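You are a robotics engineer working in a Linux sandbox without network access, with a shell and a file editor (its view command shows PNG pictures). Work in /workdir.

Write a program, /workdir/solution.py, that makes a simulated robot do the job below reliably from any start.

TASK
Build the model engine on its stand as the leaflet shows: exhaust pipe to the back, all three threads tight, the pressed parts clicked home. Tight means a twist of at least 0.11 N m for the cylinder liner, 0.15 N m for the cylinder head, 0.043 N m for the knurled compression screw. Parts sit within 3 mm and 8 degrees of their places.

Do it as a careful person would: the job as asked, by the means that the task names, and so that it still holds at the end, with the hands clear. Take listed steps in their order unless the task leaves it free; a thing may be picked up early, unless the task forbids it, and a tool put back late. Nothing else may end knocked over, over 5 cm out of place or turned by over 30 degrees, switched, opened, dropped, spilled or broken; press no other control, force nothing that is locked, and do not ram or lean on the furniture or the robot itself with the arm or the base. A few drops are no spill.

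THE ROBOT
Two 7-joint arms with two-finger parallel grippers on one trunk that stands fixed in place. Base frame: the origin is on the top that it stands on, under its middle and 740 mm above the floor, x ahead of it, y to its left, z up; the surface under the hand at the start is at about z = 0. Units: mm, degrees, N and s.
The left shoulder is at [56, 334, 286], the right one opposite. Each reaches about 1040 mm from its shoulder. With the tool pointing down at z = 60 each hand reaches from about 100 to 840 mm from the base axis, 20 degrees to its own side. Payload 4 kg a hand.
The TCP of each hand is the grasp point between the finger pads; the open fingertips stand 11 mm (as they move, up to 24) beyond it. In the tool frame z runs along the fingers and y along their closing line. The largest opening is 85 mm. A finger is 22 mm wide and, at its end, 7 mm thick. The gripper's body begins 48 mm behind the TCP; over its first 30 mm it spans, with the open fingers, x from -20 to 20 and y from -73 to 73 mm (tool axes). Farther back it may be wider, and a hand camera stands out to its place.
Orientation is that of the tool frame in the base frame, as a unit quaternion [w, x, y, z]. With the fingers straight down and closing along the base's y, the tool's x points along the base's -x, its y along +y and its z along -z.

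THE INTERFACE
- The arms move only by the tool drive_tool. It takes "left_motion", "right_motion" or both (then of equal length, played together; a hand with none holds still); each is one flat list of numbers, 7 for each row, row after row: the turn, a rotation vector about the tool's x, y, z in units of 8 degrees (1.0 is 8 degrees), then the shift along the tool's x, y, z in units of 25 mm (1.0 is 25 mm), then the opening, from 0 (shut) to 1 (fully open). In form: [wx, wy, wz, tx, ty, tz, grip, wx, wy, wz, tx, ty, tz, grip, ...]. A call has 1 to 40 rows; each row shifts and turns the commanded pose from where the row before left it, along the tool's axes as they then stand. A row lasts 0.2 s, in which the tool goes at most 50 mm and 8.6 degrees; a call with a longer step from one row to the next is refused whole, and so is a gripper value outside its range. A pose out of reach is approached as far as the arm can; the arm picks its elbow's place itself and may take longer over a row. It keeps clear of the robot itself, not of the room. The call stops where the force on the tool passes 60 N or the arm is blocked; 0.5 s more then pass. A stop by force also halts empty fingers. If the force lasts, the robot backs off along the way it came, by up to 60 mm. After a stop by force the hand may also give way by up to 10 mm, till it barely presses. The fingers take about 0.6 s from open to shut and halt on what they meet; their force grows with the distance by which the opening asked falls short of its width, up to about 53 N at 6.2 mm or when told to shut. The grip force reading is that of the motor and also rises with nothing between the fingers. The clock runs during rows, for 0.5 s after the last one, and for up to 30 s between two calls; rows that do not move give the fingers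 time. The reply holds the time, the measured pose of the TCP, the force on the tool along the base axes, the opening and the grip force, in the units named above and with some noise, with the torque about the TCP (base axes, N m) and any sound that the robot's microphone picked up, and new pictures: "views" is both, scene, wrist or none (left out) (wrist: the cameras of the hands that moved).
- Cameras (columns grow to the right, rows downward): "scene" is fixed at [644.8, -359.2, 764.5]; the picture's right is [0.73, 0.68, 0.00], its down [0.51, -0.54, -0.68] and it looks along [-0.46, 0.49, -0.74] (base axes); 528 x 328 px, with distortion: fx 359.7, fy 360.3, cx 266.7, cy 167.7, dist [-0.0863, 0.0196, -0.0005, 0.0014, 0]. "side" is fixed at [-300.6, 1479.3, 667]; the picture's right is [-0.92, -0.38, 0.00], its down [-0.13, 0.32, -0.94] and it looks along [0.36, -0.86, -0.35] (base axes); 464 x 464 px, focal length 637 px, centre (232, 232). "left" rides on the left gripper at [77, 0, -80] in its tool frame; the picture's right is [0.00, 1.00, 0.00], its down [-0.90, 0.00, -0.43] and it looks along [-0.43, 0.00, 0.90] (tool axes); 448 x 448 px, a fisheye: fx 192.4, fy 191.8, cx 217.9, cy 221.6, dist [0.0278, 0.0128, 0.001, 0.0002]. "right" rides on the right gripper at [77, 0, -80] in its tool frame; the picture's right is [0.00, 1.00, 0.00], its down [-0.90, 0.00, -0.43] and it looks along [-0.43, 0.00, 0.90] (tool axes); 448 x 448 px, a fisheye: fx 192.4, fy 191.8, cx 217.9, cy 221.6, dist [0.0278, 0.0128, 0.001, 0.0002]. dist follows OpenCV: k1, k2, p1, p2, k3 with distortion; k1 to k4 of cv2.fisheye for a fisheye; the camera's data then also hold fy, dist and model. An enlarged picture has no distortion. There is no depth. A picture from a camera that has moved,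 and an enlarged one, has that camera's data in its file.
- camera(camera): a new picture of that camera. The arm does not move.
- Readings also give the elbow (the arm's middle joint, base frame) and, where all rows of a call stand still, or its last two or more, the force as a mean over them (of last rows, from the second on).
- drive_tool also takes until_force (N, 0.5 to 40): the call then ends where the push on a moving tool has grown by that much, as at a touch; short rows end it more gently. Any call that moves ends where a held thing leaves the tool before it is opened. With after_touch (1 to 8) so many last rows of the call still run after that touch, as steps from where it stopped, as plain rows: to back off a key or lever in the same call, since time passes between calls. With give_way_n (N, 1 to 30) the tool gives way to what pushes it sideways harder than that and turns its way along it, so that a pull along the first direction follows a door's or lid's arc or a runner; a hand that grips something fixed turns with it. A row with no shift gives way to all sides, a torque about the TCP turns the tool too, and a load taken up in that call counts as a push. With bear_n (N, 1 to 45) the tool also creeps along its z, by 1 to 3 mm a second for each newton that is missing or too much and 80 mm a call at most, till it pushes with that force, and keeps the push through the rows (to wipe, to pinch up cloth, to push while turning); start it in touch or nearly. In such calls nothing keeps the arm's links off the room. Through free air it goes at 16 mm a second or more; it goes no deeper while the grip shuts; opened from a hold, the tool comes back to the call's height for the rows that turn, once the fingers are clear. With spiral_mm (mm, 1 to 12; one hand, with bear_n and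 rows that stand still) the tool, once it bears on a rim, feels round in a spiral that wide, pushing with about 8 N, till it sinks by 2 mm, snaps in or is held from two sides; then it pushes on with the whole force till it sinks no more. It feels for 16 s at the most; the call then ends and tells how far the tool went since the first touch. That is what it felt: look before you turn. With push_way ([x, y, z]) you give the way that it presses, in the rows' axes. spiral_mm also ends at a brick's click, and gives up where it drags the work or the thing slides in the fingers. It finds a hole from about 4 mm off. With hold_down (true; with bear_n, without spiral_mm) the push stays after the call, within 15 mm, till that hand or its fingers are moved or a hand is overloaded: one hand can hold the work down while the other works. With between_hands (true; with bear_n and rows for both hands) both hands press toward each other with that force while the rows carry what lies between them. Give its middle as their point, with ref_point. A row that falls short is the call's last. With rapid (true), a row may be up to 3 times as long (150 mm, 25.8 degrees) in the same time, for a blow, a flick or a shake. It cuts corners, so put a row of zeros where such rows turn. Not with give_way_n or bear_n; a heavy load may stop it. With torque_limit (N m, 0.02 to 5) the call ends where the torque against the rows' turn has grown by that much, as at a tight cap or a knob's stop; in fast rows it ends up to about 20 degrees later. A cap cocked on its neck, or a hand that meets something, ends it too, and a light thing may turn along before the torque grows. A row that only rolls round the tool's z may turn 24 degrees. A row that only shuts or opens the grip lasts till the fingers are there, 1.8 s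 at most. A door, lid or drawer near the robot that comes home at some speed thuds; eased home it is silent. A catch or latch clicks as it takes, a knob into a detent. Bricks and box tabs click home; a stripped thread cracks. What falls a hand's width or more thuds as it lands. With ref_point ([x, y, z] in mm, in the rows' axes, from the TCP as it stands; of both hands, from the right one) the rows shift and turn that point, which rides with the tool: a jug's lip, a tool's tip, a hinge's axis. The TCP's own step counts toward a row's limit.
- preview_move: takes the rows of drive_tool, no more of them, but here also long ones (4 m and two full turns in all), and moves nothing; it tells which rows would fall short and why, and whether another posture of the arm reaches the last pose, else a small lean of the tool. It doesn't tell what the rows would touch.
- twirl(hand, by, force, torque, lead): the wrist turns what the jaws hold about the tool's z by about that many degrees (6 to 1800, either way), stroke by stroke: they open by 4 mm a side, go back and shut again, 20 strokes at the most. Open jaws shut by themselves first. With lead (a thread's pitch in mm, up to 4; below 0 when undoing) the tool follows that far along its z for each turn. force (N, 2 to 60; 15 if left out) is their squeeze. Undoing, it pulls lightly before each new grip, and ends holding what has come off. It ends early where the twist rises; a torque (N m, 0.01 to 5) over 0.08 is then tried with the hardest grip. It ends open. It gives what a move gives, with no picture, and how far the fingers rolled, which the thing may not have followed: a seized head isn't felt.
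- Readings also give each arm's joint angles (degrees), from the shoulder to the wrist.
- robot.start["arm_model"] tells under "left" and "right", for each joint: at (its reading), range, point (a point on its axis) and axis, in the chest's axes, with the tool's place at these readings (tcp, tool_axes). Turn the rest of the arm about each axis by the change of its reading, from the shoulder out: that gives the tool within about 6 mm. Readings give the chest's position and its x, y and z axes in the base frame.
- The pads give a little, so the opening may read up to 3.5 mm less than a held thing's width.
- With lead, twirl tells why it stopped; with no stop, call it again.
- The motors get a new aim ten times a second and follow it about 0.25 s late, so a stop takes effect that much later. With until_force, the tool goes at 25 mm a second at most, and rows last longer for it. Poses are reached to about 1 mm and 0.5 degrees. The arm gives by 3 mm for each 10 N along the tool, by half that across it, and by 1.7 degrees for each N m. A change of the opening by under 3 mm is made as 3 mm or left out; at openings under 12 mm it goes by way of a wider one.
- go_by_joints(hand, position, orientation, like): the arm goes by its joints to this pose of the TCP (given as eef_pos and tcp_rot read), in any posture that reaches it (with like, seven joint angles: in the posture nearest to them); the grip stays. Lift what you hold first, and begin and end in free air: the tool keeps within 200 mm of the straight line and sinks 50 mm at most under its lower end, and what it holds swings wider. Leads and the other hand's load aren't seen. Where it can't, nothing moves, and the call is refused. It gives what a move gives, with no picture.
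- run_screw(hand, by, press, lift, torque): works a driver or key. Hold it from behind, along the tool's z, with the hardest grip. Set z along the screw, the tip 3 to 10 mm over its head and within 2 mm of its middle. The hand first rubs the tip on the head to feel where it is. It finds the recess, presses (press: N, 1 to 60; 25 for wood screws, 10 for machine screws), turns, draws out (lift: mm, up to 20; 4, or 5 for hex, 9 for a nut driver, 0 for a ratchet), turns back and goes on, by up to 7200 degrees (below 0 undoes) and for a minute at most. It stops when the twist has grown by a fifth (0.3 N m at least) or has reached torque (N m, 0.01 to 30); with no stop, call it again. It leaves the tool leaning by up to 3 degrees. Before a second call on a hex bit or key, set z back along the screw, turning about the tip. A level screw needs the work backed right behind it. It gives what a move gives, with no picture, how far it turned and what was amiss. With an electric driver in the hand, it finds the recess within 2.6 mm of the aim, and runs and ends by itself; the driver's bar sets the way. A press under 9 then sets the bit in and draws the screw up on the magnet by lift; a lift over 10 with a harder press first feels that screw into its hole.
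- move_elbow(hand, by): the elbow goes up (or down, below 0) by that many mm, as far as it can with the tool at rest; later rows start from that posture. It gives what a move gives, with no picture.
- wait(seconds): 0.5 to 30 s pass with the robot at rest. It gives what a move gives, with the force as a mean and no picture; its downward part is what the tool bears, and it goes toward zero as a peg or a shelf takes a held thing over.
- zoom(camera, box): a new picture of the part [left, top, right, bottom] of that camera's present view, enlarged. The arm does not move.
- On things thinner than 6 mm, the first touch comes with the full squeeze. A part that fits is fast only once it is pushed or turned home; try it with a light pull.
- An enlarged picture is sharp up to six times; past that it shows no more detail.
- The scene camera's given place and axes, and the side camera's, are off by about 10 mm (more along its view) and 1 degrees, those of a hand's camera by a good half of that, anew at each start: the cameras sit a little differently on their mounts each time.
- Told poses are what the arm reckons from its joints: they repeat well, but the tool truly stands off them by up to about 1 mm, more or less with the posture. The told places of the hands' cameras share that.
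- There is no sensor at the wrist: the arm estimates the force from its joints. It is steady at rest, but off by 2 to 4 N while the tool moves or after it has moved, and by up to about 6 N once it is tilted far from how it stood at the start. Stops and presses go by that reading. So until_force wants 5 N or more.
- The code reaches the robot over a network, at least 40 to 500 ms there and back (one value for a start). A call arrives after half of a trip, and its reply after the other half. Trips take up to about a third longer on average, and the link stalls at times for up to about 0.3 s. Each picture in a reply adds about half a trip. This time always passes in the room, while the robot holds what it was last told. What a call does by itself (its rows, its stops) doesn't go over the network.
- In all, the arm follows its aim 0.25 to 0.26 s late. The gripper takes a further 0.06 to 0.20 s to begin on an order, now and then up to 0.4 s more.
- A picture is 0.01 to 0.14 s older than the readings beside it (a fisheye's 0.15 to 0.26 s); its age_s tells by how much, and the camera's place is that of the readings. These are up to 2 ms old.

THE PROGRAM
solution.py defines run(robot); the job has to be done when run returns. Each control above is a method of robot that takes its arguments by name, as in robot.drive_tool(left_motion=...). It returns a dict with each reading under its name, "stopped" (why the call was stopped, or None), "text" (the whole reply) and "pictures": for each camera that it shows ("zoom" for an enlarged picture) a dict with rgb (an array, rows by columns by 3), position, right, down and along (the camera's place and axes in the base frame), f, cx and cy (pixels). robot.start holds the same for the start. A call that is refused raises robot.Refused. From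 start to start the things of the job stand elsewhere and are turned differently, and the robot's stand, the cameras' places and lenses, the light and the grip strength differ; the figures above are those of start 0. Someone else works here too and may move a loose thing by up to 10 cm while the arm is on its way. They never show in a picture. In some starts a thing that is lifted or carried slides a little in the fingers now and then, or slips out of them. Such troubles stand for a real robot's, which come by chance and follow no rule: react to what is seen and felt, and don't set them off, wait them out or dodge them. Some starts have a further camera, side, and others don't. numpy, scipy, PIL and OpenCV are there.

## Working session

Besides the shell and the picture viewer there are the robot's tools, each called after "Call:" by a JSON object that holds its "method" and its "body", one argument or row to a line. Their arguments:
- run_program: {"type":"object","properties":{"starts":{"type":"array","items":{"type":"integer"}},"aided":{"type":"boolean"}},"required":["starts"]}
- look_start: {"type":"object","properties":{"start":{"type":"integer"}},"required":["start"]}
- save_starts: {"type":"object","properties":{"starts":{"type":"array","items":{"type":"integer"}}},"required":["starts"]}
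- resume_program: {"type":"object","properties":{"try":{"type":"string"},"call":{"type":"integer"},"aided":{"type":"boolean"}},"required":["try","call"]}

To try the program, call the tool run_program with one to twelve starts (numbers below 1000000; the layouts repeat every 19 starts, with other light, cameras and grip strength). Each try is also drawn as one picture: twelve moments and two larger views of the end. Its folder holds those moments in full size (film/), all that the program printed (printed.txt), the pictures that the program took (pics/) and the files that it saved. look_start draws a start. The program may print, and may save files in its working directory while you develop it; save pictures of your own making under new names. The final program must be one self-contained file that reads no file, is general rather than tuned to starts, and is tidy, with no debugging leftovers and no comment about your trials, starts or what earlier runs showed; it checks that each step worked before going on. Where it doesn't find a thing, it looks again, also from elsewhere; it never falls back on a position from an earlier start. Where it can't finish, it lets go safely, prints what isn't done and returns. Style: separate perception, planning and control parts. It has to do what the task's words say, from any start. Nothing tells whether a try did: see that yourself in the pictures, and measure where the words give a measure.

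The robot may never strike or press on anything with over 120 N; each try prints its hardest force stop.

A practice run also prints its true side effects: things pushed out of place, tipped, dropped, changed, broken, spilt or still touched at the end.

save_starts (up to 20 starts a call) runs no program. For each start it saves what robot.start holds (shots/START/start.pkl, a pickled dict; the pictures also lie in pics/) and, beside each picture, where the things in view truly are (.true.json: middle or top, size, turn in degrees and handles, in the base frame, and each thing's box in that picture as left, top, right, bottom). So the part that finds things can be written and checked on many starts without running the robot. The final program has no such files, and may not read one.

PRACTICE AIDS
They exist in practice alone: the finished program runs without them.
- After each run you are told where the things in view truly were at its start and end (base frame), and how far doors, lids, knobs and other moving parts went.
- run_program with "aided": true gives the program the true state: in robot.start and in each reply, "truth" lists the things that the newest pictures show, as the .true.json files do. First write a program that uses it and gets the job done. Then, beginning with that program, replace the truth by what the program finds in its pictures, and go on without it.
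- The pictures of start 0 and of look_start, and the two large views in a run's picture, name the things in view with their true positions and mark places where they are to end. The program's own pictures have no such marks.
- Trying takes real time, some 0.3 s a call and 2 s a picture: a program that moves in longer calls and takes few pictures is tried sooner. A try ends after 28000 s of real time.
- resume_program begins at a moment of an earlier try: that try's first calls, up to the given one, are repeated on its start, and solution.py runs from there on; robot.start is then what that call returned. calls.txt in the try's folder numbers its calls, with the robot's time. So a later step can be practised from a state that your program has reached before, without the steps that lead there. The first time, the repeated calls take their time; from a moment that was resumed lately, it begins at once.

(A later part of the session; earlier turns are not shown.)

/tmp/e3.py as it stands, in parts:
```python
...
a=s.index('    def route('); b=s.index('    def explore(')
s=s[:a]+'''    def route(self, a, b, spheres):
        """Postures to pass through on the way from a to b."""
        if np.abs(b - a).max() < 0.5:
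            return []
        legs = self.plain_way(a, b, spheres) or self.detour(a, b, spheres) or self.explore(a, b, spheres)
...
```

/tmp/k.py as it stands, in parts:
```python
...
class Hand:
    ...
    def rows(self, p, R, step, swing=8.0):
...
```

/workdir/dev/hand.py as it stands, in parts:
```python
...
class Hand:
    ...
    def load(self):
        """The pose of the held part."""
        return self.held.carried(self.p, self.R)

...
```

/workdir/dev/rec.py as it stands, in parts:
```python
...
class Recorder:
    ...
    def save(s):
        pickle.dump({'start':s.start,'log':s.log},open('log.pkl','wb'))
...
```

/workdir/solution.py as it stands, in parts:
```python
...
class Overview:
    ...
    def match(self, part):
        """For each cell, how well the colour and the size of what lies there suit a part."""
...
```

```bash
cd /workdir; cmp solution.py final_038.py && echo "solution.py == final_038.py"; ls runs | grep '^038'; ls runs/038_start1014 runs/038_start1014/film; for d in runs/038_start*; do echo "== $d"; cat $d/printed.txt; done; head -5 runs/038_start1014/calls.txt | cut -c1-300
```

```text
solution.py == final_038.py
038_start1012
038_start1013
038_start1014
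038_start1015
038_start1016
038_start1017
038_start1018
038_start1019
038_start1020
038_start1021
038_start1022
038_start1023
runs/038_start1014:
calls.txt
film
film.png
pics
printed.txt
solution.py

runs/038_start1014/film:
00_0s.png
01_38s.png
02_105s.png
03_178s.png
04_262s.png
05_424s.png
06_664s.png
07_911s.png
08_1201s.png
09_1402s.png
10_1732s.png
11_1984s.png
== runs/038_start1012
The engine is built.
== runs/038_start1013
Looking again: the fingers did not close on the air filter.
The engine is built.
== runs/038_start1014
Looking again: the finned jacket slipped out of the fingers.
The engine is built.
== runs/038_start1015
The engine is built.
== runs/038_start1016
Looking again: the cylinder liner slipped out of the fingers.
The engine is built.
== runs/038_start1017
The engine is built.
== runs/038_start1018
Looking again: the fingers did not close on the contra piston.
The engine is built.
== runs/038_start1019
The engine is built.
== runs/038_start1020
The engine is built.
== runs/038_start1021
Looking again: the fingers did not close on the venturi.
The engine is built.
== runs/038_start1022
The engine is built.
== runs/038_start1023
Looking again: the fingers did not close on the cylinder liner.
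The engine is built.
1 2.2 s drive_tool
2 3.6 s drive_tool
3 7.3 s go_by_joints
4 10.9 s go_by_joints
5 14.3 s go_by_joints
```

View /workdir/runs/038_start1014/film.png

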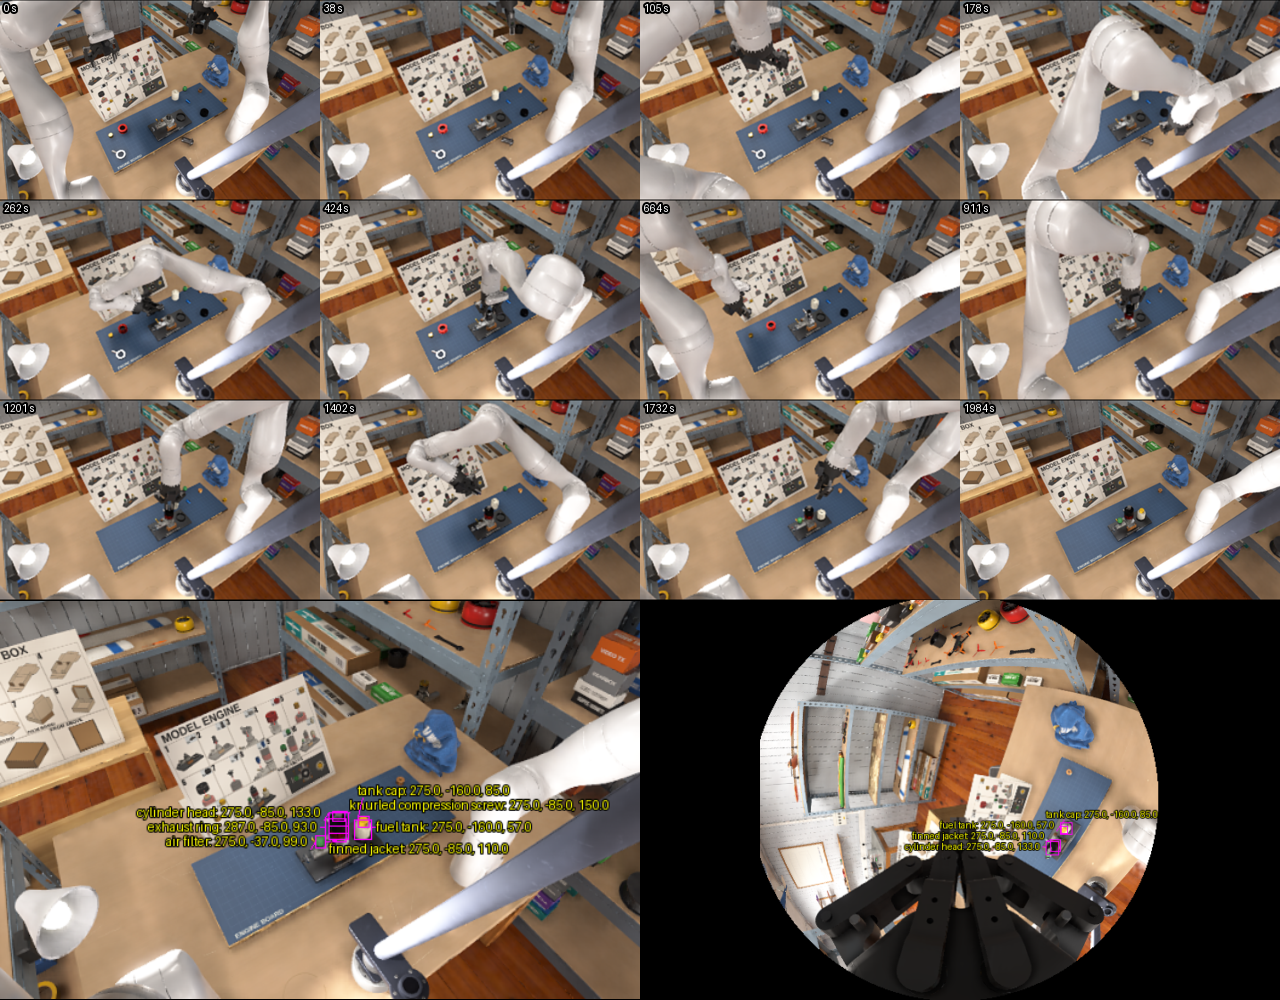

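View /workdir/runs/038_start1016/film.png

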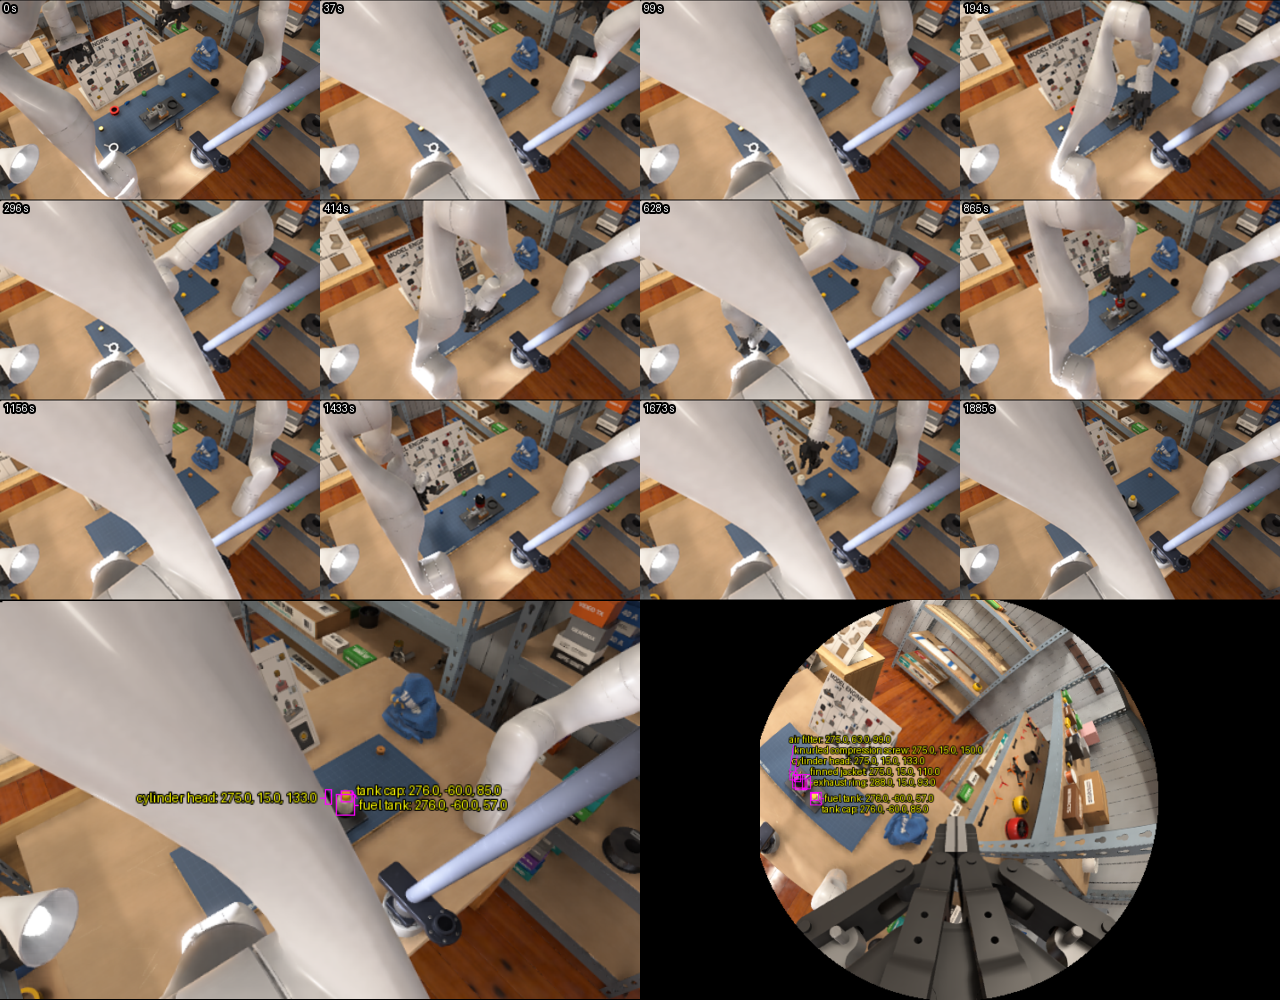

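```bash
cd /workdir; python3 - <<'E'
import glob,re
from PIL import Image, ImageDraw
runs=sorted(glob.glob('runs/038_start*'))
sheet=Image.new('RGB',(4*380,3*380))
for i,r in enumerate(runs):
    pics=sorted(glob.glob(r+'/pics/*.png')+glob.glob(r+'/pics/*.jpg'),key=lambda p:int(re.match(r'\d+',p.split('/')[-1]).group()))
    print(r,len(pics),pics[-1].split('/')[-1])
    im=Image.open(pics[-1]).convert('RGB'); w,h=im.size
    im=im.crop((int(w*.08),int(h*.08),int(w*.92),int(h*.92))).resize((380,380),Image.LANCZOS)
    ImageDraw.Draw(im).text((4,4),r[-4:],fill=(255,255,0))
    sheet.paste(im,((i%4)*380,(i//4)*380))
sheet.save('/tmp/ends_038.png')
E
for d in runs/038_start*; do cmp -s $d/solution.py solution.py || echo "differs $d"; done
```

```text
runs/038_start1012 179 756_zoom.png
runs/038_start1013 179 741_zoom.png
runs/038_start1014 206 844_zoom.png
runs/038_start1015 180 771_zoom.png
runs/038_start1016 179 762_zoom.png
runs/038_start1017 175 734_zoom.png
runs/038_start1018 183 772_zoom.png
runs/038_start1019 181 773_zoom.png
runs/038_start1020 170 706_zoom.png
runs/038_start1021 213 900_zoom.png
runs/038_start1022 174 742_zoom.png
runs/038_start1023 185 790_zoom.png
```

View /tmp/ends_038.png

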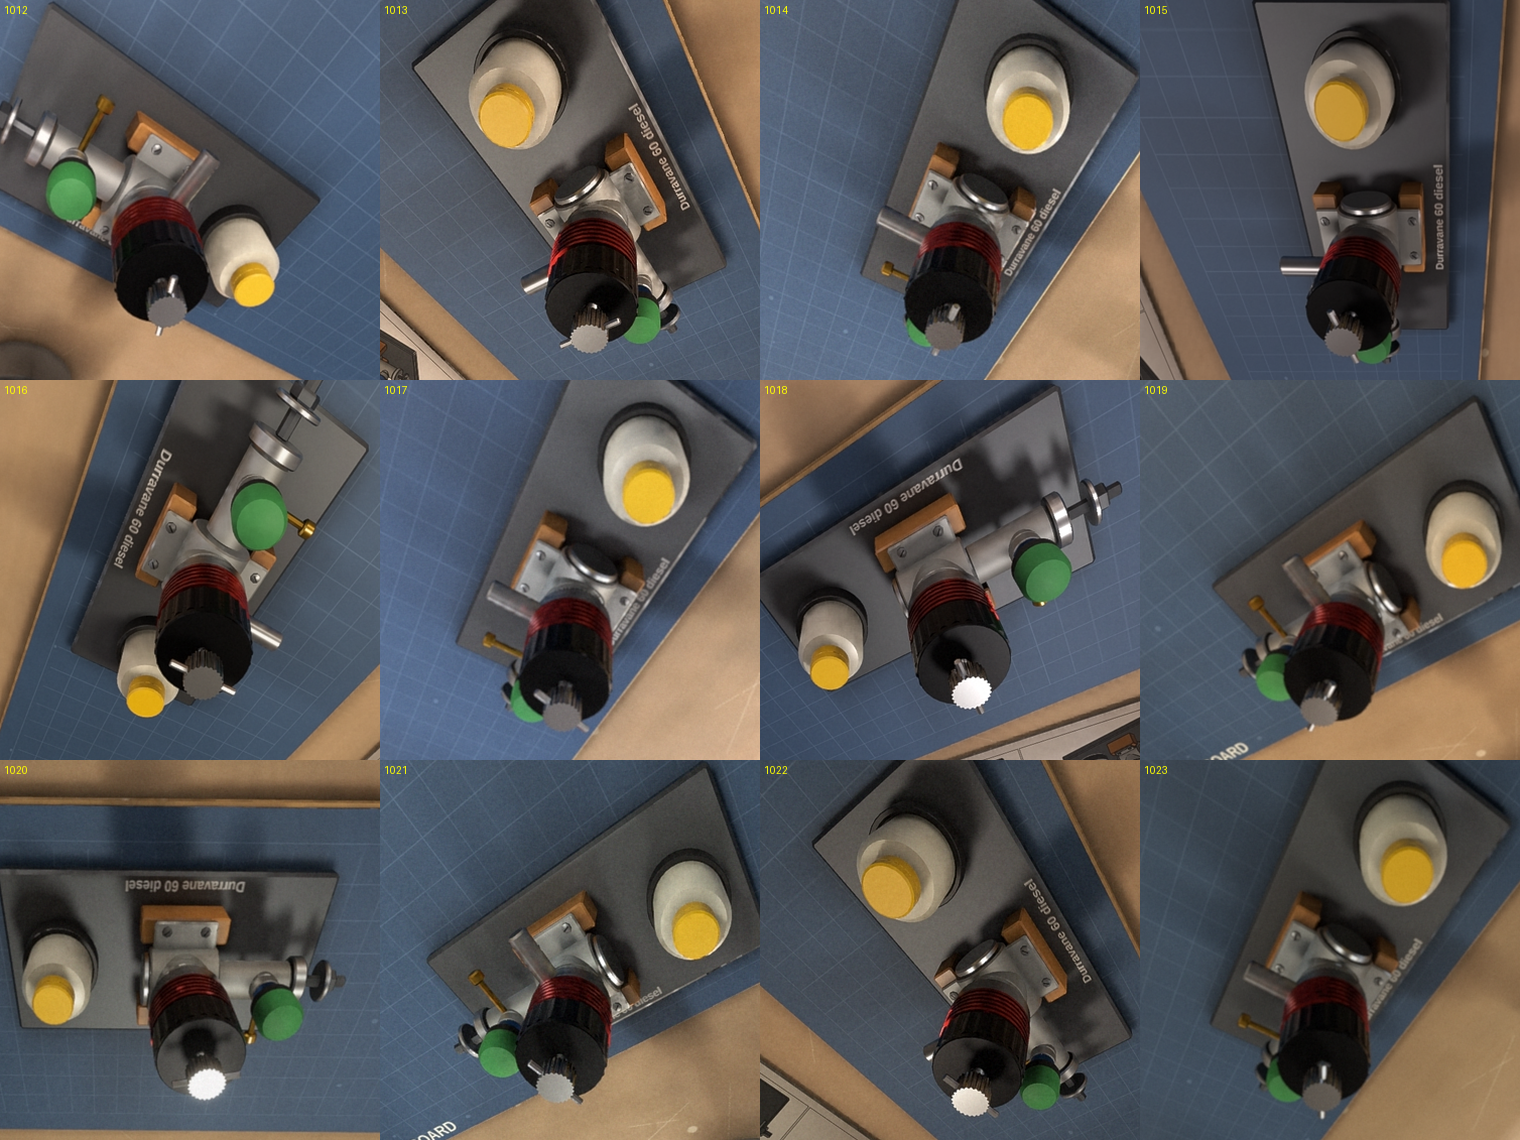

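```bash
cd /workdir; python3 - <<'E'
import glob,json,re,numpy as np
cases={'1013':(412,250,27),'1018':(370,280,23),'1021':(344,-85,23),'1023':(214,162,31)}
for s,p in cases.items():
    p=np.array(p,float); rows=[]
    for j in sorted(glob.glob(f'runs/038_start{s}/pics/*_zoom.json')):
        c=json.load(open(j)); o=np.array(c['position']); a=np.array(c['along'])
        hit=o+a*(p[2]-o[2])/a[2]
        rows.append((j.split('/')[-1][:3],hit[:2].round().astype(int).tolist(),int(o[2]),int(c['f']),np.linalg.norm(hit-p)))
    near=[i for i,r in enumerate(rows) if r[4]<12 and r[2]<400]
    print('==',s)
    for r in rows[near[0]:near[0]+15]: print('  ',r[:4])
E
```

```text
== 1013
   ('577', [419, 257], 215, 1487)
   ('579', [496, 244], 216, 1255)
   ('581', [322, 292], 216, 1177)
   ('584', [406, 246], 202, 1512)
   ('595', [403, 244], 216, 1484)
   ('597', [380, 204], 217, 1423)
   ('599', [359, 149], 216, 1039)
   ('601', [290, 320], 470, 480)
   ('603', [306, 241], 469, 480)
   ('605', [354, 284], 217, 1480)
   ('607', [311, 362], 216, 1175)
   ('609', [362, 340], 217, 1379)
   ('612', [361, 276], 203, 1542)
   ('618', [393, 296], 123, 942)
   ('622', [273, 151], 272, 938)
== 1018
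   ('301', [365, 289], 207, 1671)
   ('310', [377, 296], 212, 1671)
   ('312', [301, 374], 212, 1208)
   ('314', [369, 324], 212, 1580)
   ('316', [310, 457], 469, 476)
   ('318', [372, 334], 469, 476)
   ('320', [375, 264], 211, 1598)
   ('322', [257, 159], 212, 1384)
   ('325', [352, 234], 212, 1651)
   ('328', [334, 225], 207, 1671)
   ('335', [371, 226], 128, 1148)
   ('338', [232, 55], 313, 1154)
   ('339', [231, 55], 313, 1150)
   ('352', [235, 56], 307, 1671)
   ('363', [103, 68], 322, 460)
== 1021
   ('349', [350, -76], 216, 858)
   ('354', [393, -161], 203, 1212)
   ('359', [385, -199], 123, 738)
   ('362', [214, 10], 310, 720)
   ('363', [214, 10], 309, 1100)
   ('372', [94, 35], 322, 457)
   ('374', [341, -169], 322, 455)
   ('377', [241, 186], 322, 453)
   ('380', [250, 58], 292, 1086)
   ('393', [98, -12], 323, 473)
   ('395', [228, -182], 322, 436)
   ('397', [463, 56], 323, 435)
   ('399', [406, -257], 219, 1450)
   ('401', [349, -369], 219, 1103)
   ('404', [475, -248], 218, 1096)
== 1023Traceback (most recent call last):
  File "<stdin>", line 11, in <module>
IndexError: list index out of range
```

```bash
cd /workdir; python3 - <<'E'
import glob,json,numpy as np
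from PIL import Image, ImageDraw
cases={'1013':(412,250,27),'1018':(370,280,23),'1021':(344,-85,23),'1023':(214,162,31)}
N=8
sheet=Image.new('RGB',(N*190,4*190))
for k,(s,p) in enumerate(cases.items()):
    p=np.array(p,float); rows=[]
    for j in sorted(glob.glob(f'runs/038_start{s}/pics/*_zoom.json')):
        c=json.load(open(j)); o=np.array(c['position']); w,h=Image.open(j[:-5]+'.png').size
        a=np.array(c['along'])+np.array(c['right'])*(w/2-c['cx'])/c['f']+np.array(c['down'])*(h/2-c['cy'])/c['f']
        hit=o+a*(p[2]-o[2])/a[2]
        rows.append((j,hit[:2].round().astype(int).tolist(),int(o[2]),np.linalg.norm(hit-p)))
    i=[i for i,r in enumerate(rows) if r[3]<12 and r[2]<260][0]
    print('==',s,[(r[0].split('/')[-1][:3],r[1],r[2]) for r in rows[i:i+14]])
    for n,m in enumerate((0,3,4,5,6,9,10,12)):
        r=rows[i+m]; im=Image.open(r[0][:-5]+'.png').convert('RGB').resize((190,190))
        ImageDraw.Draw(im).text((3,3),f"{s} #{r[0].split('/')[-1][:3]} {r[1]}",fill=(255,255,0))
        sheet.paste(im,(n*190,k*190))
sheet.save('/tmp/miss_038.png')
E
```

```text
== 1013 [('577', [414, 250], 215), ('579', [412, 251], 216), ('581', [411, 246], 216), ('584', [411, 248], 202), ('595', [411, 248], 216), ('597', [414, 248], 217), ('599', [412, 249], 216), ('601', [434, 318], 470), ('603', [431, 168], 469), ('605', [364, 279], 217), ('607', [365, 277], 216), ('609', [368, 280], 217), ('612', [366, 277], 203), ('618', [365, 278], 123)]
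== 1018 [('294', [375, 273], 212), ('296', [379, 280], 212), ('298', [362, 281], 212), ('301', [379, 283], 207), ('310', [380, 281], 212), ('312', [377, 288], 212), ('314', [372, 273], 212), ('316', [397, 329], 469), ('318', [383, 181], 469), ('320', [355, 223], 211), ('322', [343, 231], 212), ('325', [346, 216], 212), ('328', [348, 232], 207), ('335', [348, 232], 128)]
== 1021 [('514', [339, -79], 218), ('516', [340, -69], 218), ('519', [331, -83], 218), ('522', [291, -188], 212), ('524', [286, -195], 211), ('526', [284, -192], 211), ('528', [364, 64], 233), ('530', [346, 33], 234), ('532', [372, 31], 233), ('534', [463, 30], 201), ('537', [489, 18], 201), ('539', [488, 29], 201), ('542', [337, -82], 202), ('549', [337, -83], 122)]
== 1023 [('078', [212, 171], 230), ('080', [199, 149], 230), ('084', [230, 158], 230), ('090', [212, 154], 233), ('098', [211, 153], 154), ('105', [2351, 957], 135), ('118', [396, 199], 227), ('120', [388, 207], 227), ('122', [384, 197], 227), ('127', [387, 197], 225), ('137', [388, 198], 227), ('140', [395, 203], 227), ('142', [386, 207], 227), ('145', [394, 296], 466)]
```

```bash
cd /workdir; python3 - <<'E'
import glob,json,numpy as np
from PIL import Image, ImageDraw
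def rows_of(s,z=25):
    rows=[]
    for j in sorted(glob.glob(f'runs/038_start{s}/pics/*_zoom.json')):
        c=json.load(open(j)); o=np.array(c['position']); w,h=Image.open(j[:-5]+'.png').size
        a=np.array(c['along'])+np.array(c['right'])*(w/2-c['cx'])/c['f']+np.array(c['down'])*(h/2-c['cy'])/c['f']
        rows.append((int(j.split('/')[-1][:3]),(o+a*(z-o[2])/a[2])[:2].round().astype(int).tolist(),int(o[2]),j))
    return rows
N=8
sheet=Image.new('RGB',(N*190,4*190))
for k,(s,lo) in enumerate((('1013',577),('1018',294),('1021',514),('1023',78))):
    rows=[r for r in rows_of(s) if r[0]>=lo][:34]
    over=[i for i,r in enumerate(rows) if r[2]>440][0]
    print(s,[r[:3] for r in rows[max(0,over-8):over+7]])
    for n,m in enumerate((-7,-4,-3,-2,-1,2,3,5)):
        r=rows[over+m]; im=Image.open(r[3][:-5]+'.png').convert('RGB').resize((190,190))
        ImageDraw.Draw(im).text((3,3),f"{s} #{r[0]} {r[1]}",fill=(255,255,0))
        sheet.paste(im,(n*190,k*190))
sheet.save('/tmp/miss_038.png')
E
```

```text
1013 [(577, [415, 251], 215), (579, [411, 251], 216), (581, [411, 245], 216), (584, [410, 247], 202), (595, [410, 247], 216), (597, [415, 247], 217), (599, [412, 250], 216), (601, [434, 318], 470), (603, [431, 168], 469), (605, [364, 280], 217), (607, [365, 276], 216), (609, [369, 280], 217), (612, [365, 277], 203), (618, [364, 277], 123)]
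1018 [(294, [374, 272], 212), (296, [380, 281], 212), (298, [361, 282], 212), (301, [380, 282], 207), (310, [381, 280], 212), (312, [377, 289], 212), (314, [371, 273], 212), (316, [397, 329], 469), (318, [383, 181], 469), (320, [356, 222], 211), (322, [343, 232], 212), (325, [345, 216], 212), (328, [349, 232], 207), (335, [349, 232], 128)]
1021 [(579, [205, -477], 128), (586, [395, -148], 218), (588, [384, -147], 218), (590, [384, -142], 219), (595, [385, -159], 212), (605, [385, -160], 217), (607, [390, -162], 218), (609, [402, -152], 217), (611, [422, -67], 470), (613, [428, -225], 470), (615, [354, -80], 217), (617, [356, -81], 218), (621, [354, -62], 217), (626, [347, -62], 234)]
1023 [(105, [2470, 1003], 135), (118, [399, 197], 227), (120, [388, 210], 227), (122, [381, 196], 227), (127, [387, 195], 225), (137, [387, 195], 227), (140, [399, 203], 227), (142, [384, 209], 227), (145, [394, 296], 466), (147, [390, 156], 467), (149, [311, 229], 227), (151, [314, 214], 228), (153, [323, 223], 227), (157, [300, 221], 142), (165, [276, 227], 63)]
```

View /tmp/miss_038.png

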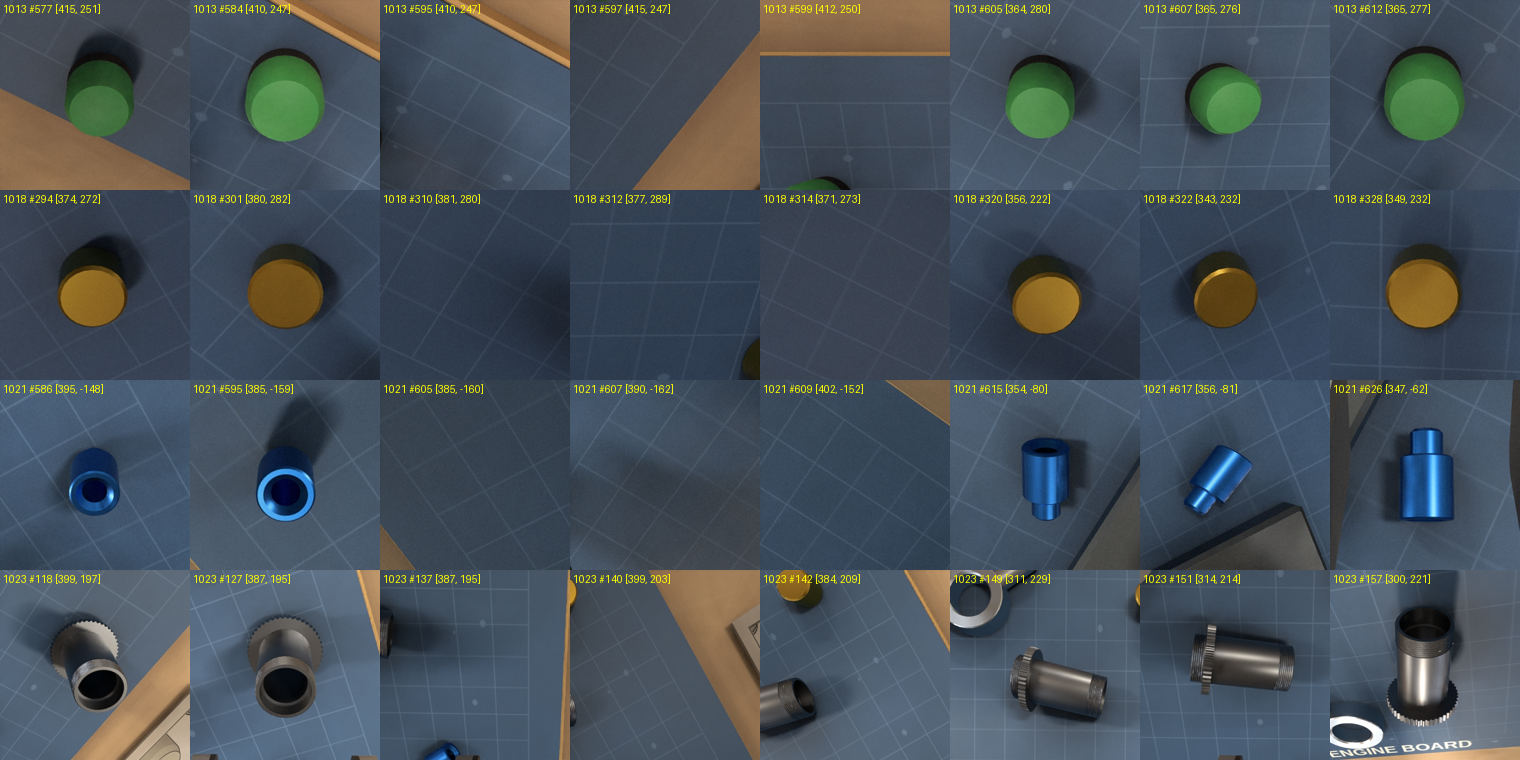

